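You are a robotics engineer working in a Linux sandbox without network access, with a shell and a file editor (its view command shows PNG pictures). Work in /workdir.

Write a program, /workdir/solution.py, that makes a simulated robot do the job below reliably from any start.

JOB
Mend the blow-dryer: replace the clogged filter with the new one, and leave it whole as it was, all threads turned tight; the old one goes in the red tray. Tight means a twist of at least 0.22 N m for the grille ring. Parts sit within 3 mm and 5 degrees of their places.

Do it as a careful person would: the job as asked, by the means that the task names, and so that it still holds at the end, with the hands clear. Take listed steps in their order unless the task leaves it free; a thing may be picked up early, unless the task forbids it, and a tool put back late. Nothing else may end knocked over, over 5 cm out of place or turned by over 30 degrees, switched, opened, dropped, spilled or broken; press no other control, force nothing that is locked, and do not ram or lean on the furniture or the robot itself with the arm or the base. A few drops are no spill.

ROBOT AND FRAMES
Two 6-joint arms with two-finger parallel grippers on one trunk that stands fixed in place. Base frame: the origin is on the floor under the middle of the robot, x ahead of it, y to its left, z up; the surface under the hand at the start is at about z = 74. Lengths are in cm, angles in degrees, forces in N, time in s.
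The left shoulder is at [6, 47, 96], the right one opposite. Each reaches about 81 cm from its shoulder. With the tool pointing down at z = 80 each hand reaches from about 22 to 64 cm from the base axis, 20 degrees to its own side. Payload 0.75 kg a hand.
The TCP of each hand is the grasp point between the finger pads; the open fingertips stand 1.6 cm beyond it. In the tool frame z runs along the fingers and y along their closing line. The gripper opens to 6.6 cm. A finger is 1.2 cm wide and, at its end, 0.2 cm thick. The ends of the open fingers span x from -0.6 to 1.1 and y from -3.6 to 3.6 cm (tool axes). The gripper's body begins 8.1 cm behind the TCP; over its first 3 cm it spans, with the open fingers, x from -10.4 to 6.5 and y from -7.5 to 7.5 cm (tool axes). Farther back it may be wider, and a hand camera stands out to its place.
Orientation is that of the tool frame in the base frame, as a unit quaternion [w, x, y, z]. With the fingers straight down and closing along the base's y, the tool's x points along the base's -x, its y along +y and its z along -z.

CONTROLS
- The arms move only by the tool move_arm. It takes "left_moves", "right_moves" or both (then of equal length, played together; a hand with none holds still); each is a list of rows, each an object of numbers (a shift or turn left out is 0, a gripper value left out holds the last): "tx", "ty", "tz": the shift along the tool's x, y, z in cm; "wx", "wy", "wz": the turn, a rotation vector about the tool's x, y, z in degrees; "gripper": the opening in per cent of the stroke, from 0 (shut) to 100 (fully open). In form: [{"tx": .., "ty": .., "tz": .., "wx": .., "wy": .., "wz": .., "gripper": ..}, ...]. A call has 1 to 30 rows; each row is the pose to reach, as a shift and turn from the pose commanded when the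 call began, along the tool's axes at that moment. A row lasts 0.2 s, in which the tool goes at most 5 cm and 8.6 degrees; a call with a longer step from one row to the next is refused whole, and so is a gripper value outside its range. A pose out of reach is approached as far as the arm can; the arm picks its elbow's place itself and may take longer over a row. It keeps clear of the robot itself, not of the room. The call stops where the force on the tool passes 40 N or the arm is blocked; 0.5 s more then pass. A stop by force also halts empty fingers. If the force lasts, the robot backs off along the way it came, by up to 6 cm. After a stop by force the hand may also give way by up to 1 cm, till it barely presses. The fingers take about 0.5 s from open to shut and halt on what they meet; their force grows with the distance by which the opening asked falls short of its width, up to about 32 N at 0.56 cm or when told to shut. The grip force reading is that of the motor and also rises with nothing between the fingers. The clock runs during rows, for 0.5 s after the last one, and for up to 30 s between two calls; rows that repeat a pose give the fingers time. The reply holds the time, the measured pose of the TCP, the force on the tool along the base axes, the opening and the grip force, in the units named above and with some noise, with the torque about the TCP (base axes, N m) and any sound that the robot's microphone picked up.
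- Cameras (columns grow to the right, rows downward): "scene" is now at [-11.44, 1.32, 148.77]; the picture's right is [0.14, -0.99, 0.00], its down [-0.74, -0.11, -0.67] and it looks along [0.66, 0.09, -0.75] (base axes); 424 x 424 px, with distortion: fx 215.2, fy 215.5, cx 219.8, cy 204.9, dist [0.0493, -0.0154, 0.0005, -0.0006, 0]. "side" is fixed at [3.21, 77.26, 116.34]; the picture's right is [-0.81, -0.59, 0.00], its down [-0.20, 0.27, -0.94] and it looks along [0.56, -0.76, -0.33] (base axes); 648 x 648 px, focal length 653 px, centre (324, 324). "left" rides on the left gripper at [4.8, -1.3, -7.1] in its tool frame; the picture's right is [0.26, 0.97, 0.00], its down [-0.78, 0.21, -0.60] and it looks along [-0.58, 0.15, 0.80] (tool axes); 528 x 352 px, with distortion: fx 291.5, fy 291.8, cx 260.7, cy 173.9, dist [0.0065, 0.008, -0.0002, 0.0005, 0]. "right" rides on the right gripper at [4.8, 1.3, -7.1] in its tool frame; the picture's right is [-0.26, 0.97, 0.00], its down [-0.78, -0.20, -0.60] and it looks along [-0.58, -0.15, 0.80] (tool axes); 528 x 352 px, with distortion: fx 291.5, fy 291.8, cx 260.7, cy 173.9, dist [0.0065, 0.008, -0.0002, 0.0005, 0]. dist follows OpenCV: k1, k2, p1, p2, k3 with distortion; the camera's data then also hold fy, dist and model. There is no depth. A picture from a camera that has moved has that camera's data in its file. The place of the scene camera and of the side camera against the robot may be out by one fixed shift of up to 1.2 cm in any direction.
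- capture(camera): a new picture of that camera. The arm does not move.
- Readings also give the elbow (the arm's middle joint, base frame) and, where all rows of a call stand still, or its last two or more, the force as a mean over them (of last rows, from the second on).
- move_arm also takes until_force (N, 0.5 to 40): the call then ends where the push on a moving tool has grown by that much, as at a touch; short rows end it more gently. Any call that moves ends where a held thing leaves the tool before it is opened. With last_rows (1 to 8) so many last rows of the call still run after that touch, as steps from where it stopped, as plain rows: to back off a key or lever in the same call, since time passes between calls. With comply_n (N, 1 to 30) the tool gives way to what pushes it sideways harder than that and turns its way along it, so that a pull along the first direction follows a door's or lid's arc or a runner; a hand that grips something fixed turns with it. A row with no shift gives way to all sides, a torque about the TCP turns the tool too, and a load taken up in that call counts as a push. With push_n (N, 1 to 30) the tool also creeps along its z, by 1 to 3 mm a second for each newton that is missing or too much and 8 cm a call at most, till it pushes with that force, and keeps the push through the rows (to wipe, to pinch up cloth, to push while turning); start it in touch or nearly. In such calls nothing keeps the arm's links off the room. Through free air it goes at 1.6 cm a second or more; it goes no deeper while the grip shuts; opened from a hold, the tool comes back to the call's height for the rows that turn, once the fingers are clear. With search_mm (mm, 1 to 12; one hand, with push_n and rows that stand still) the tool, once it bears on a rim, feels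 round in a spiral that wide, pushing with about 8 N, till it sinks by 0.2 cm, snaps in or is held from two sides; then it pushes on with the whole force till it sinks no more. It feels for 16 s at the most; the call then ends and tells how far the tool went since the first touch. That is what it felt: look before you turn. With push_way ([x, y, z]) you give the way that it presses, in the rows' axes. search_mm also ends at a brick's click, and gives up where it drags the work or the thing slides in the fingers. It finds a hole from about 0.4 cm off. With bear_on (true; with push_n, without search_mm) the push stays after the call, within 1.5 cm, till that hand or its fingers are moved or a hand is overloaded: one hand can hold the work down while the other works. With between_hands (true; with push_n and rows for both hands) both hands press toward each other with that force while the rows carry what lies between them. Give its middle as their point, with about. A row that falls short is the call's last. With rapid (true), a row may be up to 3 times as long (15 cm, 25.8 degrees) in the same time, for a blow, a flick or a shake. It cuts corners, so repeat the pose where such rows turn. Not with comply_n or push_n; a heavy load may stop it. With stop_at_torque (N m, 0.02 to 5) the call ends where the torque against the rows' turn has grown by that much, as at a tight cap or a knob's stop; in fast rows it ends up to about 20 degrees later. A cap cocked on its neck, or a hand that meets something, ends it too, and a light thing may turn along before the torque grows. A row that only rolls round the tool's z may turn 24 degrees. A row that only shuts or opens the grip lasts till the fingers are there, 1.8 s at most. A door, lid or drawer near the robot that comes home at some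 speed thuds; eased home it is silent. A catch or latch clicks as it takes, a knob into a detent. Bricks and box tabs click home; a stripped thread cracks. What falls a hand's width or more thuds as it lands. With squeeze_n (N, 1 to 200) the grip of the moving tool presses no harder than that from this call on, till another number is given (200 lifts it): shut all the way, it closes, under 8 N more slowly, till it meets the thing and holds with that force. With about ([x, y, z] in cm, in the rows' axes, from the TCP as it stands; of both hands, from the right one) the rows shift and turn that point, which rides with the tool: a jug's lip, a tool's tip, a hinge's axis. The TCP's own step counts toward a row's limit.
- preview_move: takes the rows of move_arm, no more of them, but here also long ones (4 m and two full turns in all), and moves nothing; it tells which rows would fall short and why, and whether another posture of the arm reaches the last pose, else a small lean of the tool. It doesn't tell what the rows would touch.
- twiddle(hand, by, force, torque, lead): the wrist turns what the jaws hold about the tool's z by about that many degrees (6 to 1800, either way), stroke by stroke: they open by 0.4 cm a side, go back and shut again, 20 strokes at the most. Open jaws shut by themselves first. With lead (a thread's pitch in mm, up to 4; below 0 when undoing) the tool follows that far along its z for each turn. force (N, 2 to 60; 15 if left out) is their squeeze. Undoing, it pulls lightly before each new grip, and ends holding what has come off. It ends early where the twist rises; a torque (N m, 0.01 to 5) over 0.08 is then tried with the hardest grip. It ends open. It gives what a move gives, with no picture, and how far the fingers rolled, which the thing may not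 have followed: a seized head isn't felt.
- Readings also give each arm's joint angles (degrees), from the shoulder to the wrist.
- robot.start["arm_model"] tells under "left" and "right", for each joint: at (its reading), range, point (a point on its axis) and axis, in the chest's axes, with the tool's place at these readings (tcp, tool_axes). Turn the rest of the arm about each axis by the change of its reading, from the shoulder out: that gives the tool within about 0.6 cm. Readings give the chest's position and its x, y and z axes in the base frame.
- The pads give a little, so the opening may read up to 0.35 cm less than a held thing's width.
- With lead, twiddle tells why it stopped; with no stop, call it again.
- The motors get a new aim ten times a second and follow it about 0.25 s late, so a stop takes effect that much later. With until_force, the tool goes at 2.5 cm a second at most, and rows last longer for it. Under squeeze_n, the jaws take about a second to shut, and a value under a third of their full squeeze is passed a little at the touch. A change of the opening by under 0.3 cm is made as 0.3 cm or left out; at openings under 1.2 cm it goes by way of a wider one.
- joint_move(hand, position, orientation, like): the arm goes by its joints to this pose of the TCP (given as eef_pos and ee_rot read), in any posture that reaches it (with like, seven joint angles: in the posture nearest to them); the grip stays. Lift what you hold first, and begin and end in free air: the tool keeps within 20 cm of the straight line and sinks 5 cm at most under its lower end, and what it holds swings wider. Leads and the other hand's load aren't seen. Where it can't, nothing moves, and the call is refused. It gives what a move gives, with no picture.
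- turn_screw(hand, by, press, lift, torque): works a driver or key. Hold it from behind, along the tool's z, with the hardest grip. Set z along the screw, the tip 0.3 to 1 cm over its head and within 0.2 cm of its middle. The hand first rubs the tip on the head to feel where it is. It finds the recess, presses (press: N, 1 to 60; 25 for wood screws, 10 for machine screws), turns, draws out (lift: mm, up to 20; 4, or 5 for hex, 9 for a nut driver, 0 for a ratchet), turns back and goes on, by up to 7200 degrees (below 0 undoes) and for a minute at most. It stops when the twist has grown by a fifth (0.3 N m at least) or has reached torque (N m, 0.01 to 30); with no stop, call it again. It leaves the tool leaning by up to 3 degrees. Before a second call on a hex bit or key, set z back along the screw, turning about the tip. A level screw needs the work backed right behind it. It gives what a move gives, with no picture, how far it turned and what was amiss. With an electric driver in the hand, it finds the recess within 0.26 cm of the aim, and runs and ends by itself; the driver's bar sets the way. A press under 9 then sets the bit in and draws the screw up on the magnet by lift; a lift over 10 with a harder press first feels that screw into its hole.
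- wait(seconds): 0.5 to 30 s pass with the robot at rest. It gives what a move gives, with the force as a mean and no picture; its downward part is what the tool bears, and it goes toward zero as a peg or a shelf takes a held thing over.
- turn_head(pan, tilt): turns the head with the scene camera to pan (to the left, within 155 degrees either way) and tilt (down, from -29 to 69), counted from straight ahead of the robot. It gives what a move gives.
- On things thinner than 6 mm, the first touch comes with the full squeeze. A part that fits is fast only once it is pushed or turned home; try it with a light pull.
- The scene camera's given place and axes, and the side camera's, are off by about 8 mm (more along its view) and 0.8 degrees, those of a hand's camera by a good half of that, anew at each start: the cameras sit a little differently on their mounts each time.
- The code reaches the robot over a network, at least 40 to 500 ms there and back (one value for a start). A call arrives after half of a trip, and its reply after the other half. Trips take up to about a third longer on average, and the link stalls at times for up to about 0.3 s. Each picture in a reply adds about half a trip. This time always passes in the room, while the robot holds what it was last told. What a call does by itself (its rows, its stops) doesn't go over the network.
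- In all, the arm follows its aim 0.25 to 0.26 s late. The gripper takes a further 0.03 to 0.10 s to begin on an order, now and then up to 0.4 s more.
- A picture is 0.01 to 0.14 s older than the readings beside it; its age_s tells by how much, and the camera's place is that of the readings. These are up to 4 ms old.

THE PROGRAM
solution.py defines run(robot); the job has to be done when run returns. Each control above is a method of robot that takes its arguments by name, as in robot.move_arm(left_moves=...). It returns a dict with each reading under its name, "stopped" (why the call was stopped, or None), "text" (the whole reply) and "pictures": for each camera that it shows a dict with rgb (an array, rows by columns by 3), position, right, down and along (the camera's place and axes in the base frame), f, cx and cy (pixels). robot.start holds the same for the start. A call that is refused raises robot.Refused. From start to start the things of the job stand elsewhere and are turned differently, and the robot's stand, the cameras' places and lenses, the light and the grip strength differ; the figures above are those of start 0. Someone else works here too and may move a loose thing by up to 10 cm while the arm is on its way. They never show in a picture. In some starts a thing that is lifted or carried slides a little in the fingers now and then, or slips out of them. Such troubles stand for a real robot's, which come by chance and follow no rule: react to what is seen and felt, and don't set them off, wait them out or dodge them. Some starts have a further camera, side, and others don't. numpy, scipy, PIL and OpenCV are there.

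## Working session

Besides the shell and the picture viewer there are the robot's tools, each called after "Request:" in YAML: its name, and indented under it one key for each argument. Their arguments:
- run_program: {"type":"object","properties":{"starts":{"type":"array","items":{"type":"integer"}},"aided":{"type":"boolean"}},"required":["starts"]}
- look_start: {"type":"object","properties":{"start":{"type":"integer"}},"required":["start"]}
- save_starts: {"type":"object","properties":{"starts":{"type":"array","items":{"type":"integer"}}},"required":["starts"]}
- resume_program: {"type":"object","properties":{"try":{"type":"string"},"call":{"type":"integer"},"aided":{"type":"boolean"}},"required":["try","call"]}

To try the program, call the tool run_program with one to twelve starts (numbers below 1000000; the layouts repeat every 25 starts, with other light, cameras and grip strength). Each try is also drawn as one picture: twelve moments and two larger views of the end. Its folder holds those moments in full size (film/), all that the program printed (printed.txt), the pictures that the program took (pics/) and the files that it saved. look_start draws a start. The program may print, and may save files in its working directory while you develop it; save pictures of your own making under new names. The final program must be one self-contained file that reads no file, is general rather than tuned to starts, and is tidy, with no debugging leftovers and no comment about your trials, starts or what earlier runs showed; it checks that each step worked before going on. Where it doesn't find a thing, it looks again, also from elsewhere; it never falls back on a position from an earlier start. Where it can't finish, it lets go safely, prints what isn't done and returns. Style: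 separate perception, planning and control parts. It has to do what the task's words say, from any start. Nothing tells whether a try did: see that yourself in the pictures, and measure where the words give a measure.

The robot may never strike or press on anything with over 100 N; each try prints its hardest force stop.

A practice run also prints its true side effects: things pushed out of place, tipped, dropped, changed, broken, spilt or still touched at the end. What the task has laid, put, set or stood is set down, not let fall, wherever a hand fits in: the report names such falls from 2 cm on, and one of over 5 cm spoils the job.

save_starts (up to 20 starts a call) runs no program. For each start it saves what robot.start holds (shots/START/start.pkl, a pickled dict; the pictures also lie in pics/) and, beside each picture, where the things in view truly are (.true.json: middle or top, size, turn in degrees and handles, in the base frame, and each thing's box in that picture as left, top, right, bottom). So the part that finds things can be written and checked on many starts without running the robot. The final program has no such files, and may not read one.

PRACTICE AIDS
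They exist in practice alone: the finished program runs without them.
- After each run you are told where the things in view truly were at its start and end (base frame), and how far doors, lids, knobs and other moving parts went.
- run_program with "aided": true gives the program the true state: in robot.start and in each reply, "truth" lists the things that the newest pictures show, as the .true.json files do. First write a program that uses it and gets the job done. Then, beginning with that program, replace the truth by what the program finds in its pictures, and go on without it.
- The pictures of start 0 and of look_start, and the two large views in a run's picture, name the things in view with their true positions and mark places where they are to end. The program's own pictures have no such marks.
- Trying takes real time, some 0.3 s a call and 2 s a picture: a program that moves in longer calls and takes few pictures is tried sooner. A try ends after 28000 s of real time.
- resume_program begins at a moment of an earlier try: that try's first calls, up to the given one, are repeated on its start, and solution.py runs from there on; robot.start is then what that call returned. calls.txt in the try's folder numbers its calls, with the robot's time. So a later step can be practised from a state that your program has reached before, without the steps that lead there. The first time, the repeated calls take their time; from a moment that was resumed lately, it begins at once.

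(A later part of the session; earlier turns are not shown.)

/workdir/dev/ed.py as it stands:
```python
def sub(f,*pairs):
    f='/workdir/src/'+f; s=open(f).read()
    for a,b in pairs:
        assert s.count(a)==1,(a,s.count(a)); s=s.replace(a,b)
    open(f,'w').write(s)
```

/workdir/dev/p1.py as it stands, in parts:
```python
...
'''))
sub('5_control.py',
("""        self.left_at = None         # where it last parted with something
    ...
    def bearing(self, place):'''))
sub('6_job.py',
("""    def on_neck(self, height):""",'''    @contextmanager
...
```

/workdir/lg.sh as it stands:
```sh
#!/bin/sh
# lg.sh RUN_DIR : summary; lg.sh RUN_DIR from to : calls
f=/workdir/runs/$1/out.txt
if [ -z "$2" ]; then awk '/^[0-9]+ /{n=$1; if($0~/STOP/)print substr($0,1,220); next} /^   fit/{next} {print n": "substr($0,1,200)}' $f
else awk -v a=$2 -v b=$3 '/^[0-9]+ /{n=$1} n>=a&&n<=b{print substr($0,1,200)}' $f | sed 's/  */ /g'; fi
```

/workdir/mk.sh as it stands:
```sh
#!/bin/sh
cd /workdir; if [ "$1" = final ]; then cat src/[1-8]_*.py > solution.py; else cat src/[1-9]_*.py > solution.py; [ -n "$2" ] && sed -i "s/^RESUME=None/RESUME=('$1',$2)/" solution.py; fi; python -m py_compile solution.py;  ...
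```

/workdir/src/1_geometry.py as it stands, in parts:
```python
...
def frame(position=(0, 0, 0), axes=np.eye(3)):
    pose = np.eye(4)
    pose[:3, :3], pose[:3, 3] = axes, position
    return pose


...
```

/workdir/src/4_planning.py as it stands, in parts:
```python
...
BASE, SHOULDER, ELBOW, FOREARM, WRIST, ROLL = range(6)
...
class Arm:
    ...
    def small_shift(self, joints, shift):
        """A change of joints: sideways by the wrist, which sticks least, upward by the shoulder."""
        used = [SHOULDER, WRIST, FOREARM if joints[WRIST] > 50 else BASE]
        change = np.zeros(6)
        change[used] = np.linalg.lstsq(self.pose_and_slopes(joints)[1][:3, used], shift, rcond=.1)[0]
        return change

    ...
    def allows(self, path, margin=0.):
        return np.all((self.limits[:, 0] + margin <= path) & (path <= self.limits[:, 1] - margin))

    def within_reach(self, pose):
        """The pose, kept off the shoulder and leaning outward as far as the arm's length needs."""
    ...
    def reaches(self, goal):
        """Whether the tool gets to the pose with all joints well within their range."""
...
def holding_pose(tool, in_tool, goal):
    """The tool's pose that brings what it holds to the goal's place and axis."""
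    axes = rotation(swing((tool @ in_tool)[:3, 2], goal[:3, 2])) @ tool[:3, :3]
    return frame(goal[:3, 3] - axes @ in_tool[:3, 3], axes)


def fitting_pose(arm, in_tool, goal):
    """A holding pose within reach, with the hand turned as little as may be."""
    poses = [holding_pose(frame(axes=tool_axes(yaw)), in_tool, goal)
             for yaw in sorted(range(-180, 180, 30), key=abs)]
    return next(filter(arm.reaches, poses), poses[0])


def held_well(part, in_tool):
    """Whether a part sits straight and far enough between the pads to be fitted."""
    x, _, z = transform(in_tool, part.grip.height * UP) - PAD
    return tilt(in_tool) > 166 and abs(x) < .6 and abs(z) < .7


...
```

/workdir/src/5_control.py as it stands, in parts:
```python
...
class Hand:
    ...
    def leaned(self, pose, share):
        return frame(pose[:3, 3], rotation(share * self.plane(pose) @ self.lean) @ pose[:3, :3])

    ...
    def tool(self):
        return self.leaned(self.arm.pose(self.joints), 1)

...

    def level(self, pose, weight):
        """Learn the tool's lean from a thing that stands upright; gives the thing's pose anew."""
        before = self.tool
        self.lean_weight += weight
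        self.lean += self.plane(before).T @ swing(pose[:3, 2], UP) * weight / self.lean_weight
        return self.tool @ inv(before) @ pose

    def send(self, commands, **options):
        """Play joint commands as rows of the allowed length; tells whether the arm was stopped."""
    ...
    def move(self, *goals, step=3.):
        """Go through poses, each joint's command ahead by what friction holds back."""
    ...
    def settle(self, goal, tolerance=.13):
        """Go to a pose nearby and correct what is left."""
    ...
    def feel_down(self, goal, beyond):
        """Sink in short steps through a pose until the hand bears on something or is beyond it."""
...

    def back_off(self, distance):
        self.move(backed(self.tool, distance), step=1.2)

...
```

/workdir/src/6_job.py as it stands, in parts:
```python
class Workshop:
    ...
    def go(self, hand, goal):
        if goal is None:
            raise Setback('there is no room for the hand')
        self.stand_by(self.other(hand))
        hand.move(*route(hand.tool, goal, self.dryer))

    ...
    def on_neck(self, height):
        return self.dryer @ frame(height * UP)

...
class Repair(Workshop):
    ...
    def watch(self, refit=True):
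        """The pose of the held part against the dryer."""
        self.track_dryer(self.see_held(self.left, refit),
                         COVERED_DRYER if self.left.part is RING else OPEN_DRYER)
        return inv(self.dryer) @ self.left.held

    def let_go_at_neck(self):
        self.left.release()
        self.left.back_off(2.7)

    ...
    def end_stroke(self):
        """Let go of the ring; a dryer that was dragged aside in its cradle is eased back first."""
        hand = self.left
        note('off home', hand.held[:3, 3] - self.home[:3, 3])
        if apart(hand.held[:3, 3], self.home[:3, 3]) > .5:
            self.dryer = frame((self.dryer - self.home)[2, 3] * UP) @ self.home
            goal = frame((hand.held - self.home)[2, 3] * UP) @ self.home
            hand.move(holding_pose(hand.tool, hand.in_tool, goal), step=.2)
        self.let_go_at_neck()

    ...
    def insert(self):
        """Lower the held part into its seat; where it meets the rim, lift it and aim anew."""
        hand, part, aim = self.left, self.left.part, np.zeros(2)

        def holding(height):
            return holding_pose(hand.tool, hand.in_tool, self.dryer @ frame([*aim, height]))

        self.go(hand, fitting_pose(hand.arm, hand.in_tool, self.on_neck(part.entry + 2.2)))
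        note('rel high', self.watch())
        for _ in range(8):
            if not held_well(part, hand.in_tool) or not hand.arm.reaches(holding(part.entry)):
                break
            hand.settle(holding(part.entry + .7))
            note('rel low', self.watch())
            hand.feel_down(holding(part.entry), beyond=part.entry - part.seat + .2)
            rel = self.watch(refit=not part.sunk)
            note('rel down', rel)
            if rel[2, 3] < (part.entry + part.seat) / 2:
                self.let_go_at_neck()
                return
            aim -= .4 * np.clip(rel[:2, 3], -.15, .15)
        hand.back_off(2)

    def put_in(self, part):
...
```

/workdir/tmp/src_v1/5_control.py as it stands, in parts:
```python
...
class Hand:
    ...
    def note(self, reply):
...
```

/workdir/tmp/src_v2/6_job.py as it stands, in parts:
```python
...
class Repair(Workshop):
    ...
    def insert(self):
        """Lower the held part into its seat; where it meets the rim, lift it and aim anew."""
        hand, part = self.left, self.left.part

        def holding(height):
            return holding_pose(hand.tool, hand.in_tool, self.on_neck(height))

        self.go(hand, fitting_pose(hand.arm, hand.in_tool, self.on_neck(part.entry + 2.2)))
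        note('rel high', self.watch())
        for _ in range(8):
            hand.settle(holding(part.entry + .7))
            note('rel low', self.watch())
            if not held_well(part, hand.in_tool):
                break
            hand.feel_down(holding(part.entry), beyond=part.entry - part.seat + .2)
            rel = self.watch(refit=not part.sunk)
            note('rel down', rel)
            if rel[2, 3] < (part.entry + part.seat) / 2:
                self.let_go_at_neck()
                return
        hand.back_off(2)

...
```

```bash
cd /workdir && ./lg.sh 018_start19 148 256 | grep -v "best_fit\|track_dryer" | sed 's/ne\[[^]]*\]y[-0-9]*t[0-9]*//'
```

```text
149 230 insert>go 14 [53.76 14.79 93.62] q6 35.8 w 3.9 Fz -3.3 Tz 0.05  bl[53.3, 15.0, 91.7]y-91t2 
rel high [-0.13 -0.12 1.69] tilt[-1.7 0.1]
151 232 insert>settle 1 [53.84 14.78 92.34] q6 36.3 w 3.9 Fz 0.9 Tz 0.02  bl[53.4, 15.0, 90.4]y-90t3 
rel low [-0. -0.01 0.32] tilt[ 0.3 -2.5]
153 234 feel_down>trim 1 [53.91 14.8 91.81] q6 36.3 w 3.9 Fz -0.7 Tz 0.0  bl[53.4, 15.1, 89.9]y-90t3 
154 234 feel_down>trim 1 [53.96 14.75 91.78] q6 36.5 w 3.9 Fz 3.9 Tz -0.01  bl[53.5, 15.0, 89.8]y-90t3 
155 235 feel_down>trim 1 [53.99 14.72 91.71] q6 36.5 w 3.9 Fz 8.2 Tz 0.03  bl[53.5, 15.0, 89.8]y-90t4 
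rel down [ 0.1 0.04 -0.27] tilt[ 2. -3.9]
157 237 insert>settle 1 [54.16 14.87 91.66] q6 35.3 w 3.9 Fz -1.5 Tz 0.03  bl[53.7, 15.0, 89.9]y-91t4 
158 238 settle>trim 1 [54.24 14.69 92.47] q6 35.3 w 3.9 Fz -2.8 Tz 0.02  bl[53.8, 14.8, 90.7]y-91t4 
rel low [ 0.27 -0.21 0.66] tilt[-0.2 -4.8]
160 240 feel_down>trim 1 [54.11 14.82 91.65] q6 35.3 w 3.9 Fz 6.2 Tz 0.03  bl[53.6, 15.0, 89.9]y-91t4 
161 240 feel_down>trim 1 [54.1 14.83 91.51] q6 35.3 w 3.9 Fz 8.1 Tz -0.03  bl[53.6, 15.0, 89.7]y-91t5 
rel down [ 0.14 -0.03 -0.32] tilt[-0.6 -6.6]
163 242 let_go_at_neck>release 3 [54.12 14.73 91.83] q6 35.3 w 5.3 Fz 0.8 Tz 0.02  bl[53.5, 15.0, 89.4]y-90t2 
164 244 let_go_at_neck>back_off 4 [54.06 14.75 94.39] q6 35.3 w 5.3 Fz 1.0 Tz -0.04  bl[53.5, 15.0, 89.4]y-90t2 
165 245 find>open 1 [54.1 14.8 94.45] q6 35.3 w 6.59 Fz -2.0 Tz 0.01  bl[53.5, 15.0, 89.4]y-90t2 
seated? [ 0.09 0.03 -0.02] tilt[-0.9 4.2]
167 249 find>go 15 [29.53 29.08 84.72] q6 45.6 w 6.59 Fz -1.7 Tz 0.01 
seated? [-22.1 12.85 -14.14] tilt[-1.9 2. ]
169 252 grasp>go 5 [32.55 29.03 78.99] q6 43.0 w 6.59 Fz 1.6 Tz 0.02 gr[32.2, 29.5, 74.7]y41t0 
171 254 grasp>settle 2 [32.72 28.97 77.77] q6 43.5 w 6.59 Fz 3.2 Tz 0.03 gr[32.2, 29.5, 74.7]y41t0 
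172 255 settle>trim 1 [32.69 29.1 77.72] q6 44.2 w 6.59 Fz 0.8 Tz 0.02 gr[32.2, 29.5, 74.7]y41t0 
173 255 settle>trim 1 [32.45 29.3 77.66] q6 43.9 w 6.59 Fz 1.8 Tz -0.01 gr[32.2, 29.5, 74.7]y41t0 
174 256 settle>trim 1 [32.45 29.3 77.65] q6 43.9 w 6.59 Fz 1.4 Tz 0.06 gr[32.2, 29.5, 74.7]y41t0 
175 257 settle>trim 1 [32.59 29.13 77.65] q6 43.6 w 6.59 Fz 2.3 Tz 0.03 gr[32.2, 29.5, 74.7]y41t0 
176 258 grasp>settle 2 [32.68 29.07 76.18] q6 44.0 w 6.59 Fz 2.4 Tz 0.02 gr[32.2, 29.5, 74.7]y41t0 
177 259 settle>trim 1 [32.6 29.24 76.1 ] q6 44.8 w 6.59 Fz 1.1 Tz 0.04 gr[32.2, 29.5, 74.7]y41t0 
179 261 grasp>take 1 [32.54 29.29 76.06] q6 44.5 w 5.89 Fz -0.5 Tz -0.02 gr[32.2, 29.6, 74.7]y41t0 
180 263 pick_up>pick_up 7 [32.54 29.25 79.39] q6 42.9 w 5.89 Fz -4.5 Tz -0.03 gr[32.1, 29.4, 78.1]y41t1 
182 268 insert>go 15 [53.68 14.71 93.01] q6 35.9 w 5.89 Fz -1.5 Tz -0.03  bl[53.5, 15.0, 89.4]y-90t2 gr[53.2, 14.9, 91.6]y36t2 
rel high [-0.2 0.08 2.26] tilt[-1.8 -2.2]
184 269 insert>settle 1 [53.9 14.62 91.8 ] q6 35.9 w 5.89 Fz -1.8 Tz -0.04  bl[53.5, 15.0, 89.4]y-90t2 gr[53.5, 14.9, 90.4]y36t1 
185 270 settle>trim 1 [53.94 14.59 91.79] q6 35.9 w 5.89 Fz -0.6 Tz -0.01  bl[53.5, 15.0, 89.4]y-90t2 gr[53.5, 14.8, 90.4]y36t2 
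186 271 settle>trim 1 [54.05 14.5 92.44] q6 35.8 w 5.89 Fz -2.4 Tz -0.03  bl[53.5, 15.0, 89.4]y-90t2 gr[53.6, 14.8, 91.0]y36t2 
rel low [ 0.12 -0.04 1.67] tilt[-1.8 -2.3]
188 273 feel_down>trim 1 [53.99 14.45 91.59] q6 36.0 w 5.89 Fz 8.0 Tz 0.01  bl[53.5, 14.9, 89.4]y-90t2 gr[53.5, 14.7, 90.2]y36t2 
rel down [ 0.01 -0.11 0.83] tilt[-0.8 -0.3]
190 274 insert>settle 1 [54.04 14.4 91.59] q6 36.1 w 5.89 Fz 2.2 Tz 0.04  bl[53.6, 14.9, 89.4]y-90t2 gr[53.6, 14.6, 90.2]y36t2 
191 275 settle>trim 1 [54.08 14.49 91.61] q6 36.5 w 5.89 Fz -0.8 Tz -0.06  bl[53.6, 14.9, 89.4]y-90t2 gr[53.6, 14.8, 90.2]y37t2 
192 276 settle>trim 1 [53.97 14.57 92.07] q6 36.5 w 5.89 Fz 0.0 Tz 0.0  bl[53.6, 14.9, 89.4]y-90t2 gr[53.5, 14.8, 90.7]y37t2 
rel low [0.01 0.1 1.32] tilt[-0.7 -0.5]
194 277 feel_down>trim 1 [53.87 14.65 91.58] q6 36.5 w 5.89 Fz 9.8 Tz -0.02  bl[53.6, 14.9, 89.4]y-90t3 gr[53.4, 14.9, 90.2]y37t2 
rel down [-0.08 0.17 0.8 ] tilt[-0.7 -1.5]
196 279 insert>settle 1 [54.09 14.45 91.71] q6 36.9 w 5.89 Fz -1.5 Tz -0.02  bl[53.7, 14.8, 89.4]y-90t3 gr[53.6, 14.7, 90.3]y37t2 
197 280 settle>trim 1 [54.09 14.37 91.93] q6 36.9 w 5.89 Fz -2.9 Tz 0.0  bl[53.7, 14.8, 89.4]y-90t3 gr[53.7, 14.6, 90.6]y37t2 
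rel low [ 0.16 -0.01 1.26] tilt[-2.4 -2.9]
199 281 feel_down>trim 1 [54.1 14.35 91.39] q6 37.1 w 5.89 Fz 14.6 Tz 0.01  bl[53.7, 14.8, 89.4]y-90t3 gr[53.6, 14.6, 90.1]y37t3 
rel down [ 0.07 -0.05 0.77] tilt[-0.2 0.5]
201 283 insert>settle 1 [54.13 14.34 91.51] q6 37.2 w 5.89 Fz 0.5 Tz 0.06  bl[53.7, 14.8, 89.4]y-90t3 gr[53.7, 14.6, 90.2]y37t3 
202 284 settle>trim 1 [54.12 14.33 91.84] q6 37.2 w 5.89 Fz -1.4 Tz -0.03  bl[53.7, 14.8, 89.4]y-90t3 gr[53.7, 14.6, 90.6]y37t3 
rel low [0.13 0.01 1.28] tilt[-0.9 0.1]
204 285 feel_down>trim 1 [54.02 14.45 91.29] q6 37.3 w 5.89 Fz 16.5 Tz 0.06  bl[53.7, 14.8, 89.4]y-90t3 gr[53.6, 14.7, 90.0]y37t5 
rel down [0.06 0.09 0.69] tilt[ 0.2 -3.8]
206 287 insert>settle 1 [54. 14.22 91.63] q6 37.5 w 5.85 Fz -0.8 Tz 0.01  bl[53.7, 14.7, 89.4]y-90t3 gr[53.5, 14.4, 90.5]y38t4 
207 288 settle>trim 1 [54.02 14.12 92.09] q6 37.3 w 5.85 Fz -2.5 Tz 0.01  bl[53.7, 14.7, 89.4]y-90t3 gr[53.6, 14.3, 90.9]y38t4 
208 289 settle>trim 1 [54.1 14.43 92.01] q6 37.6 w 5.85 Fz 0.8 Tz -0.01  bl[53.7, 14.7, 89.4]y-90t3 gr[53.7, 14.6, 90.9]y38t4 
rel low [0.17 0.08 1.54] tilt[-2. -4.4]
210 290 feel_down>trim 1 [54.06 14.35 91.55] q6 37.6 w 5.85 Fz 2.0 Tz 0.02  bl[53.7, 14.7, 89.4]y-90t3 gr[53.6, 14.6, 90.4]y38t4 
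211 291 feel_down>trim 1 [54.09 14.36 91.29] q6 37.5 w 5.85 Fz 2.6 Tz 0.02  bl[53.7, 14.7, 89.4]y-90t3 gr[53.6, 14.6, 90.1]y38t4 
212 292 feel_down>trim 1 [54.15 14.34 91.18] q6 37.5 w 5.85 Fz 9.9 Tz 0.06  bl[53.7, 14.6, 89.4]y-91t3 gr[53.7, 14.5, 90.0]y38t4 
rel down [ 0.2 -0.02 0.69] tilt[-2.1 -4.2]
214 294 insert>back_off 2 [54.12 14.35 93.13] q6 37.3 w 5.85 Fz -2.4 Tz -0.05  bl[53.8, 14.7, 89.4]y-91t3 gr[53.7, 14.5, 92.0]y38t5 
215 297 insert>go 11 [53.69 14.39 93.03] q6 126.5 w 5.85 Fz 1.1 Tz 0.02  bl[53.8, 14.7, 89.4]y-91t3 gr[53.5, 14.4, 91.8]y127t4 
rel high [ 0.01 -0.05 2.36] tilt[-0.3 -2.9]
217 298 insert>settle 1 [53.88 14.23 92.27] q6 126.7 w 5.85 Fz 2.0 Tz 0.02  bl[53.8, 14.7, 89.4]y-91t3 gr[53.7, 14.2, 91.1]y127t2 
218 299 settle>trim 1 [53.85 14.48 91.88] q6 126.6 w 5.85 Fz -0.5 Tz 0.0  bl[53.8, 14.7, 89.4]y-91t3 gr[53.7, 14.4, 90.7]y127t3 
219 300 settle>trim 1 [53.74 14.57 91.85] q6 126.5 w 5.85 Fz -1.3 Tz -0.03  bl[53.8, 14.7, 89.4]y-91t3 gr[53.5, 14.5, 90.7]y127t3 
rel low [-0.05 -0.04 1.33] tilt[-0.4 -1.7]
221 302 feel_down>trim 1 [53.79 14.52 91.52] q6 126.4 w 5.85 Fz -2.8 Tz 0.0  bl[53.8, 14.7, 89.4]y-91t3 gr[53.6, 14.5, 90.3]y127t3 
222 303 feel_down>trim 1 [53.83 14.61 91.24] q6 126.4 w 5.85 Fz 1.6 Tz -0.03  bl[53.8, 14.6, 89.4]y-91t3 gr[53.6, 14.6, 90.1]y127t3 
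223 304 feel_down>trim 1 [53.84 14.61 91.23] q6 126.4 w 5.85 Fz 6.9 Tz -0.01  bl[53.8, 14.6, 89.4]y-91t4 gr[53.6, 14.6, 90.1]y127t3 
rel down [ 0.02 -0.03 0.79] tilt[ 0.1 -1.9]
225 306 insert>settle 1 [53.72 14.6 91.25] q6 126.6 w 5.85 Fz -0.4 Tz 0.0  bl[53.8, 14.6, 89.4]y-90t4 gr[53.5, 14.5, 90.2]y128t2 
226 306 settle>trim 1 [53.75 14.57 91.57] q6 126.5 w 5.85 Fz -3.3 Tz 0.03  bl[53.8, 14.6, 89.4]y-90t4 gr[53.6, 14.5, 90.5]y127t2 
rel low [-0.06 -0.07 1.23] tilt[-1.7 -2.3]
228 308 feel_down>trim 1 [53.88 14.67 91.22] q6 126.8 w 5.85 Fz -0.1 Tz 0.04  bl[53.8, 14.6, 89.4]y-90t4 gr[53.7, 14.6, 90.1]y128t2 
229 309 feel_down>trim 1 [53.89 14.66 91.21] q6 126.8 w 5.85 Fz 2.0 Tz -0.05  bl[53.8, 14.6, 89.4]y-90t4 gr[53.7, 14.6, 90.1]y128t2 
230 310 feel_down>trim 1 [54.01 14.58 91.13] q6 126.8 w 5.85 Fz 4.9 Tz -0.01  bl[53.8, 14.6, 89.4]y-91t4 gr[53.8, 14.5, 90.0]y128t2 
231 311 feel_down>trim 1 [54.01 14.59 91.06] q6 126.7 w 5.85 Fz 6.5 Tz 0.0  bl[53.9, 14.6, 89.4]y-91t4 gr[53.8, 14.5, 90.0]y128t3 
rel down [ 0.16 -0. 0.73] tilt[-0.3 -3. ]
233 312 insert>settle 1 [53.77 14.8 91.35] q6 126.6 w 5.85 Fz -3.0 Tz -0.03  bl[53.7, 14.7, 89.5]y-90t1 gr[53.5, 14.7, 90.3]y128t2 
234 313 settle>trim 1 [53.78 14.68 91.73] q6 126.6 w 5.85 Fz 0.3 Tz 0.02  bl[53.7, 14.7, 89.4]y-90t4 gr[53.6, 14.6, 90.7]y128t2 
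235 314 settle>trim 1 [53.84 14.66 91.83] q6 126.6 w 5.85 Fz 0.6 Tz 0.06  bl[53.7, 14.7, 89.4]y-90t4 gr[53.7, 14.6, 90.8]y128t2 
rel low [-0.05 0.03 1.55] tilt[-1.5 -2.5]
237 316 feel_down>trim 1 [53.86 14.61 91.3 ] q6 126.6 w 5.85 Fz 2.2 Tz 0.02  bl[53.7, 14.7, 89.4]y-90t4 gr[53.7, 14.5, 90.3]y128t2 
238 317 feel_down>trim 1 [53.91 14.61 91.23] q6 126.5 w 5.85 Fz 3.2 Tz 0.03  bl[53.7, 14.7, 89.4]y-90t4 gr[53.7, 14.5, 90.2]y128t3 
239 318 feel_down>trim 1 [53.88 14.64 90.99] q6 126.5 w 5.85 Fz 9.3 Tz 0.0  bl[53.7, 14.7, 89.4]y-91t4 gr[53.7, 14.6, 90.0]y128t8 
rel down [-0.01 0.07 0.81] tilt[ 4. -1.4]
241 319 insert>settle 2 [53.87 14.7 91.25] q6 125.6 w 5.85 Fz 0.4 Tz -0.02  bl[53.7, 14.7, 89.4]y-91t4 gr[53.7, 14.5, 90.4]y128t4 
242 320 settle>trim 1 [53.86 14.7 91.52] q6 125.6 w 5.85 Fz -2.5 Tz 0.02  bl[53.7, 14.7, 89.4]y-91t4 gr[53.7, 14.5, 90.7]y128t4 
rel low [-0.06 -0.01 1.41] tilt[0.5 0.6]
244 322 feel_down>trim 1 [53.81 14.68 90.94] q6 125.6 w 5.85 Fz 3.0 Tz -0.01  bl[53.7, 14.7, 89.4]y-91t4 gr[53.6, 14.5, 90.1]y128t5 
245 323 feel_down>trim 1 [53.82 14.68 90.94] q6 125.6 w 5.85 Fz 7.0 Tz 0.01  bl[53.7, 14.7, 89.4]y-91t4 gr[53.6, 14.5, 90.1]y128t5 
rel down [-0.09 -0.07 0.81] tilt[0.7 0.8]
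247 324 insert>settle 1 [53.76 14.83 91.12] q6 125.4 w 5.85 Fz 0.7 Tz 0.02  bl[53.7, 14.7, 89.4]y-91t4 gr[53.6, 14.6, 90.4]y128t4 
248 325 settle>trim 1 [53.92 14.87 91.63] q6 125.4 w 5.85 Fz 0.2 Tz -0.01  bl[53.7, 14.7, 89.4]y-91t4 gr[53.7, 14.7, 90.8]y128t4 
rel low [0.01 0.11 1.49] tilt[ 0.7 -0.2]
250 327 feel_down>trim 1 [53.93 14.87 91.41] q6 125.3 w 5.85 Fz 0.8 Tz -0.01  bl[53.7, 14.7, 89.4]y-91t4 gr[53.8, 14.7, 90.6]y128t4 
251 327 feel_down>trim 1 [53.89 14.82 90.78] q6 125.3 w 5.85 Fz -0.9 Tz 0.05  bl[53.7, 14.7, 89.4]y-91t4 gr[53.7, 14.7, 90.0]y128t4 
252 328 feel_down>trim 1 [53.86 14.88 90.2 ] q6 125.3 w 5.85 Fz 0.8 Tz 0.03  bl[53.7, 14.7, 89.4]y-91t4 gr[53.7, 14.7, 89.4]y128t5 
253 329 feel_down>trim 1 [53.9 14.86 90.17] q6 125.3 w 5.85 Fz 2.7 Tz 0.02  bl[53.7, 14.7, 89.4]y-91t4 gr[53.7, 14.7, 89.4]y128t5 
254 330 feel_down>trim 1 [53.9 14.84 90.15] q6 125.3 w 5.85 Fz 9.9 Tz 0.01  bl[53.8, 14.7, 89.4]y-91t4 gr[53.8, 14.7, 89.4]y128t5 
rel down [ 0.01 0.04 -0. ] tilt[1. 1.]
256 332 let_go_at_neck>release 3 [53.81 14.95 89.79] q6 125.3 w 6.59 Fz -2.3 Tz -0.01  bl[54.0, 14.7, 89.4]y-90t5 gr[53.9, 14.7, 89.1]y127t5 
```

```bash
cd /workdir/dev && python - <<'P'
from ed import sub
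sub('5_control.py',
("""    def back_off(self, distance):""",
"""    def wiggle(self):
        \"\"\"Twist a part that bears on a rim to and fro, edging it along; tells whether it sank.

        The part is held off the tool's axis, so each twist also sweeps it across.
        \"\"\"
        start, height = self.command, self.tool[2, 3]
        along = self.arm.small_shift(self.joints, self.tool[:3, 0] * [1, 1, 0])
        for k, shift in enumerate((0, -.2, -.3, -.07, 0, .07, .14, .21, .28)):
            self.send([start + shift * along + 30 * (-1) ** k * np.eye(6)[ROLL]])
            if self.tool[2, 3] < height - .17:
                return True
        self.send([start])
        return False

    def back_off(self, distance):"""),
("""    def level(self, pose, weight):""",
"""    def holding(self, goal):
        \"\"\"The tool's pose that brings the held part to a place, as well in line as the reach allows.\"\"\"
        in_line = self.leaned(holding_pose(self.tool, self.in_tool, goal), -1)
        axes = self.leaned(self.arm.within_reach(in_line), 1)[:3, :3]
        return frame(goal[:3, 3] - axes @ self.in_tool[:3, 3], axes)

    def level(self, pose, weight):"""))
sub('6_job.py',
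("""        hand, part, aim = self.left, self.left.part, np.zeros(2)

        def holding(height):
            return holding_pose(hand.tool, hand.in_tool, self.dryer @ frame([*aim, height]))

        self.go(hand, fitting_pose(hand.arm, hand.in_tool, self.on_neck(part.entry + 2.2)))
        note('rel high', self.watch())
        for _ in range(8):
            if not held_well(part, hand.in_tool) or not hand.arm.reaches(holding(part.entry)):
                break
            hand.settle(holding(part.entry + .7))
            note('rel low', self.watch())
            hand.feel_down(holding(part.entry), beyond=part.entry - part.seat + .2)
            rel = self.watch(refit=not part.sunk)
            note('rel down', rel)
            if rel[2, 3] < (part.entry + part.seat) / 2:
                self.let_go_at_neck()
                return
            aim -= .4 * np.clip(rel[:2, 3], -.15, .15)
        hand.back_off(2)
""","""        hand, part = self.left, self.left.part
        self.go(hand, fitting_pose(hand.arm, hand.in_tool, self.on_neck(part.entry + 2.2)))
        note('rel high', self.watch(), hand.in_tool)
        for _ in range(3):
            if not held_well(part, hand.in_tool):
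                break
            hand.settle(hand.holding(self.on_neck(part.entry + .7)))
            note('rel low', self.watch())
            for _ in range(3):
                hand.feel_down(hand.holding(self.on_neck(part.entry)), part.entry - part.seat + .2)
                rel = self.watch(refit=not part.sunk)
                note('rel down', rel)
                if rel[2, 3] < part.seat + .3:
                    self.let_go_at_neck()
                    return
                if not hand.wiggle():
                    break
        hand.back_off(2)
"""),
("""            hand.move(holding_pose(hand.tool, hand.in_tool, goal), step=.2)""","""            hand.move(hand.holding(goal), step=.2)"""))
P
cd ..; grep -h "rel down" runs/01[568]*/out.txt | awk '{gsub(/[\[\]]/," "); print $5}' | sort -n | uniq -c | awk '{printf "%s:%s ",$2,$1}'; ./lg.sh 018_start5 183 190; ./mk.sh 018_start5 189
```

```text
-1.22:1 -1.19:1 -1.17:1 -1.16:2 -1.15:3 -1.14:2 -1.13:1 -1.12:1 -1.02:1 -1.:1 -0.61:1 -0.6:2 -0.59:2 -0.58:1 -0.57:1 -0.56:1 -0.52:1 -0.5:1 -0.49:1 -0.32:1 -0.3:1 -0.28:1 -0.27:3 -0.24:1 -0.23:1 -0.22:1 -0.2:3 -0.19:1 -0.18:1 -0.16:1 -0.14:2 -0.13:2 -0.12:1 -0.11:2 -0.1:1 -0.09:2 -0.07:3 -0.05:2 -0.04:4 -0.:1 0.14:1 0.18:1 0.19:1 0.21:1 0.23:1 0.24:1 0.27:1 0.57:1 0.58:2 0.63:1 0.69:2 0.7:1 0.73:1 0.75:1 0.77:2 0.78:1 0.79:1 0.8:1 0.81:6 0.82:2 0.83:2 0.84:1 0.86:2 0.93:1 183 292 settle>trim 1 [31.56 24.71 77.39] q6 41.5 w 6.6 Fz 1.5 Tz 0.02 gr[31.3, 24.8, 74.7]y55t0 
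184 293 grasp>settle 2 [31.66 24.68 76.07] q6 41.4 w 6.6 Fz 1.2 Tz -0.01 gr[31.3, 24.8, 74.7]y55t0 
185 294 settle>trim 1 [31.6 24.74 75.92] q6 41.4 w 6.6 Fz 1.0 Tz -0.01 gr[31.3, 24.8, 74.7]y55t0 
 fit 120 pic 186 best_fit 1 0.73 [31.23 24.75 74.01] tilt[-0.3 -1. ] d [-0.02 0. 0.01]
 fit 121 pic 186 best_fit 1 0.73 [31.23 24.75 74. ] tilt[-0.3 -1. ] d [-0.02 0. 0. ]
 fit 122 pic 186 best_fit 1 0.12 [29.2 24.66 76.18] tilt[-20. 86.8] d [-1.35 -0.09 -0.82]
 fit 123 pic 186 best_fit 1 0.00 [30.66 24.43 77. ] tilt[-45. 77.9] d [0. 0. 0.]
 fit 124 pic 186 best_fit 1 0.08 [29.92 23.51 76.26] tilt[ 62.7 -49.4] d [-1.01 -0.65 -0.74]
 fit 125 pic 186 best_fit 1 0.00 [31.25 24.05 77. ] tilt[-90. 0.] d [0. 0. 0.]
 fit 126 pic 186 best_fit 1 0.00 [31.57 24.16 77. ] tilt[-77.9 -45. ] d [0. 0. 0.]
 fit 127 pic 186 best_fit 1 0.18 [30.29 25.73 76.99] tilt[54.8 67.6] d [-1.55 1.3 -0.01]
 fit 128 pic 186 best_fit 1 0.13 [31.62 24.93 76.07] tilt[ 1.6 -86.3] d [-0.33 0.18 -0.93]
 fit 129 pic 186 best_fit 1 0.00 [31.84 25.07 77. ] tilt[ 45. -77.9] d [0. 0. 0.]
 fit 130 pic 186 best_fit 1 0.17 [30.91 23.22 76.52] tilt[-64.3 43.4] d [-0.67 -2.12 -0.48]
 fit 131 pic 186 best_fit 1 0.00 [31.25 25.45 77. ] tilt[90. -0.] d [0. 0. 0.]
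 fit 132 pic 186 best_fit 1 0.00 [30.93 25.34 77. ] tilt[77.9 45. ] d [0. 0. 0.]
 fit 133 pic 186 best_fit 1 0.00 [30.66 25.07 77. ] tilt[45. 77.9] d [0. 0. 0.]
 fit 134 pic 186 best_fit 1 0.35 [31.34 24.78 75.19] tilt[ 0.2 -1.3] d [ 0.09 0.03 -0.21]
187 299 grasp>take 1 [31.53 24.81 75.87] q6 41.7 w 5.88 Fz 0.3 Tz 0.03 gr[31.3, 24.8, 74.7]y55t0 
188 301 pick_up>pick_up 7 [31.25 25.08 78.73] q6 41.3 w 5.88 Fz -4.7 Tz -0.02 gr[31.0, 25.1, 77.6]y55t1 
 fit 135 pic 189 best_fit 1 0.89 [30.97 25.08 76.87] tilt[0.2 0.8] d [-0.01 -0.02 0.01]
190 305 insert>go 15 [48.16 9.64 92.74] q6 41.7 w 5.88 Fz 0.1 Tz -0.03 ne[48.2, 9.7, 88.7]y-34t2 bl[48.2, 9.7, 89.4]y-91t2 gr[48.0, 9.6, 91.6]y55t2 
 fit 136 pic 191 best_fit 1 0.92 [47.85 9.67 90.85] tilt[1.9 0.7] d [ 0.01 -0.02 -0.03]
 fit 137 pic 191 track_dryer 5 0.80 [47.98 9.76 88.66] tilt[1.3 0.3] d [-0.01 -0. 0.04]
rel high [-0.14 -0.04 2.2 ] tilt[0.6 0.4]
1602 solution.py
```

```bash
cd /workdir/dev && python - <<'P'
from ed import sub
sub('6_job.py',("rel[2, 3] < part.seat + .3:","rel[2, 3] < (part.entry + part.seat) / 2:"))
P
cd ..; ./mk.sh
```

```text
1602 solution.py
```

Request:
run_program:
  starts: [11,19,5,17,18,22]
  aided: true

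```text
start 11: the program ran to its end; ended at 513 s after 319 calls; force stops 0; side effects: none; picture: runs/019_start11/film.png
truly, at the start (base frame, cm): new filter middle [52.7, 35.5, 75.2], turned -11.0 degrees; black grille middle [53.1, 15.0, 89.1], turned -90.0 degrees; grille ring middle [53.1, 15.0, 88.4], turned -90.0 degrees; scrap top [55.1, -13.0, 74.4], turned -90.0 degrees; cream dryer housing middle [53.1, 9.4, 81.7], turned -90.0 degrees; wood-handled spoon middle [40.1, 11.0, 74.4], turned -82.0 degrees; red tray middle [55.1, -13.0, 75.3], turned -90.0 degrees
truly, at the end (base frame, cm): new filter middle [53.3, 14.8, 88.7], turned -19.0 degrees; black grille middle [53.3, 14.8, 89.4], turned -114.0 degrees; grille ring middle [53.3, 14.8, 88.7], turned -69.0 degrees; clogged filter middle [53.9, -13.1, 75.6], turned -153.0 degrees; scrap top [55.1, -13.0, 74.4], turned -90.0 degrees; cream dryer housing middle [53.1, 9.4, 81.9], turned -91.0 degrees; wood-handled spoon middle [40.1, 11.0, 74.4], turned -82.0 degrees; red tray middle [55.1, -13.0, 75.3], turned -90.0 degrees
Setback: the new filter was not where it had been seen.
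The dryer is mended, and the clogged filter lies in the tray.

start 19: the program ran to its end; ended at 410 s after 271 calls; force stops 0; side effects: none; picture: runs/019_start19/film.png
truly, at the start (base frame, cm): new filter middle [41.1, 20.1, 75.2], turned 22.0 degrees; black grille middle [53.1, 15.0, 89.1], turned -90.0 degrees; grille ring middle [53.1, 15.0, 88.4], turned -90.0 degrees; scrap top [55.1, -13.0, 74.4], turned -90.0 degrees; red tray middle [55.1, -13.0, 75.3], turned -90.0 degrees; wood-handled spoon middle [40.1, 11.0, 74.4], turned -82.0 degrees; cream dryer housing middle [53.1, 9.4, 81.7], turned -90.0 degrees
truly, at the end (base frame, cm): new filter middle [53.2, 14.8, 88.7], turned -4.0 degrees; black grille middle [53.1, 14.9, 89.4], turned -89.0 degrees; grille ring middle [53.1, 14.9, 88.7], turned -76.0 degrees; clogged filter middle [54.5, -13.3, 75.6], turned -158.0 degrees; scrap top [55.1, -13.0, 74.4], turned -90.0 degrees; cream dryer housing middle [53.1, 9.4, 81.9], turned -90.0 degrees; wood-handled spoon middle [40.1, 11.0, 74.4], turned -82.0 degrees; red tray middle [55.1, -13.0, 75.3], turned -90.0 degrees
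The dryer is mended, and the clogged filter lies in the tray.

start 5: the program ran to its end; ended at 438 s after 282 calls; force stops 0; side effects: none; picture: runs/019_start5/film.png
truly, at the start (base frame, cm): new filter middle [42.8, 24.8, 75.2], turned -15.0 degrees; black grille middle [48.1, 10.0, 89.1], turned -90.0 degrees; grille ring middle [48.1, 10.0, 88.4], turned -90.0 degrees; scrap top [50.1, -18.0, 74.4], turned -90.0 degrees; cream dryer housing middle [48.1, 4.4, 81.7], turned -90.0 degrees; wood-handled spoon middle [35.1, 6.0, 74.4], turned -82.0 degrees; red tray middle [50.1, -18.0, 75.3], turned -90.0 degrees
truly, at the end (base frame, cm): new filter middle [48.6, 9.6, 88.7], turned -16.0 degrees; black grille middle [48.6, 9.6, 89.4], turned -61.0 degrees; grille ring middle [48.6, 9.7, 88.7], turned 58.0 degrees; clogged filter middle [50.2, -17.9, 75.6], turned -90.0 degrees; scrap top [50.1, -18.0, 74.4], turned -90.0 degrees; red tray middle [50.1, -18.0, 75.3], turned -90.0 degrees; cream dryer housing middle [48.1, 4.3, 81.8], turned -92.0 degrees; wood-handled spoon middle [35.1, 6.0, 74.4], turned -82.0 degrees
The dryer is mended, and the clogged filter lies in the tray.

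start 17: the program ran to its end; ended at 416 s after 286 calls; force stops 0; side effects: none; picture: runs/019_start17/film.png
truly, at the start (base frame, cm): new filter middle [34.6, 26.8, 75.2], turned -104.0 degrees; black grille middle [48.1, 15.0, 89.1], turned -90.0 degrees; grille ring middle [48.1, 15.0, 88.4], turned -90.0 degrees; scrap top [50.1, -13.0, 74.4], turned -90.0 degrees; cream dryer housing middle [48.1, 9.4, 81.7], turned -90.0 degrees; wood-handled spoon middle [35.1, 11.0, 74.4], turned -82.0 degrees; red tray middle [50.1, -13.0, 75.3], turned -90.0 degrees; leaflet middle [66.1, 26.4, 87.3], turned -82.0 degrees
truly, at the end (base frame, cm): new filter middle [48.6, 14.7, 88.7], turned -106.0 degrees; black grille middle [48.7, 14.7, 89.4], turned -77.0 degrees; grille ring middle [48.6, 14.7, 88.7], turned 73.0 degrees; clogged filter middle [49.2, -12.7, 75.6], turned -92.0 degrees; scrap top [50.1, -13.0, 74.4], turned -90.0 degrees; cream dryer housing middle [48.1, 9.3, 81.8], turned -91.0 degrees; wood-handled spoon middle [35.1, 11.0, 74.4], turned -82.0 degrees; leaflet middle [66.1, 26.4, 87.3], turned -82.0 degrees; red tray middle [50.1, -13.0, 75.3], turned -90.0 degrees
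Setback: the clogged filter was not where it had been seen.
The dryer is mended, and the clogged filter lies in the tray.

start 18: the program ran to its end; ended at 480 s after 277 calls; force stops 0; side effects: none; picture: runs/019_start18/film.png
truly, at the start (base frame, cm): new filter middle [37.7, 18.4, 75.2], turned -18.0 degrees; black grille middle [48.1, 10.0, 89.1], turned -90.0 degrees; grille ring middle [48.1, 10.0, 88.4], turned -90.0 degrees; scrap top [50.1, -18.0, 74.4], turned -90.0 degrees; cream dryer housing middle [48.1, 4.4, 81.7], turned -90.0 degrees; wood-handled spoon middle [35.1, 6.0, 74.4], turned -82.0 degrees; red tray middle [50.1, -18.0, 75.3], turned -90.0 degrees
truly, at the end (base frame, cm): new filter middle [48.4, 9.7, 88.7], turned -16.0 degrees; black grille middle [48.6, 9.6, 89.4], turned -82.0 degrees; grille ring middle [48.5, 9.7, 88.7], turned 62.0 degrees; clogged filter middle [49.2, -17.9, 75.6], turned -90.0 degrees; scrap top [50.1, -18.0, 74.4], turned -90.0 degrees; red tray middle [50.1, -18.0, 75.3], turned -90.0 degrees; cream dryer housing middle [48.1, 4.3, 81.8], turned -91.0 degrees; wood-handled spoon middle [35.1, 6.0, 74.4], turned -82.0 degrees
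The dryer is mended, and the clogged filter lies in the tray.

start 22: the program ran to its end; ended at 491 s after 302 calls; force stops 0; side effects: none; picture: runs/019_start22/film.png
truly, at the start (base frame, cm): new filter middle [43.6, 32.2, 75.2], turned 128.0 degrees; black grille middle [48.1, 15.0, 89.1], turned -90.0 degrees; grille ring middle [48.1, 15.0, 88.4], turned -90.0 degrees; scrap top [50.1, -13.0, 74.4], turned -90.0 degrees; cream dryer housing middle [48.1, 9.4, 81.7], turned -90.0 degrees; wood-handled spoon middle [35.1, 11.0, 74.4], turned -82.0 degrees; red tray middle [50.1, -13.0, 75.3], turned -90.0 degrees
truly, at the end (base frame, cm): new filter middle [48.3, 14.8, 88.7], turned 130.0 degrees; black grille middle [48.2, 14.8, 89.4], turned -68.0 degrees; grille ring middle [48.2, 14.7, 88.7], turned 136.0 degrees; clogged filter middle [49.3, -13.1, 75.6], turned -61.0 degrees; scrap top [50.1, -13.0, 74.4], turned -90.0 degrees; cream dryer housing middle [48.1, 9.4, 81.8], turned -90.0 degrees; wood-handled spoon middle [35.1, 11.0, 74.4], turned -82.0 degrees; red tray middle [50.1, -13.0, 75.3], turned -90.0 degrees
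The dryer is mended, and the clogged filter lies in the tray.
```

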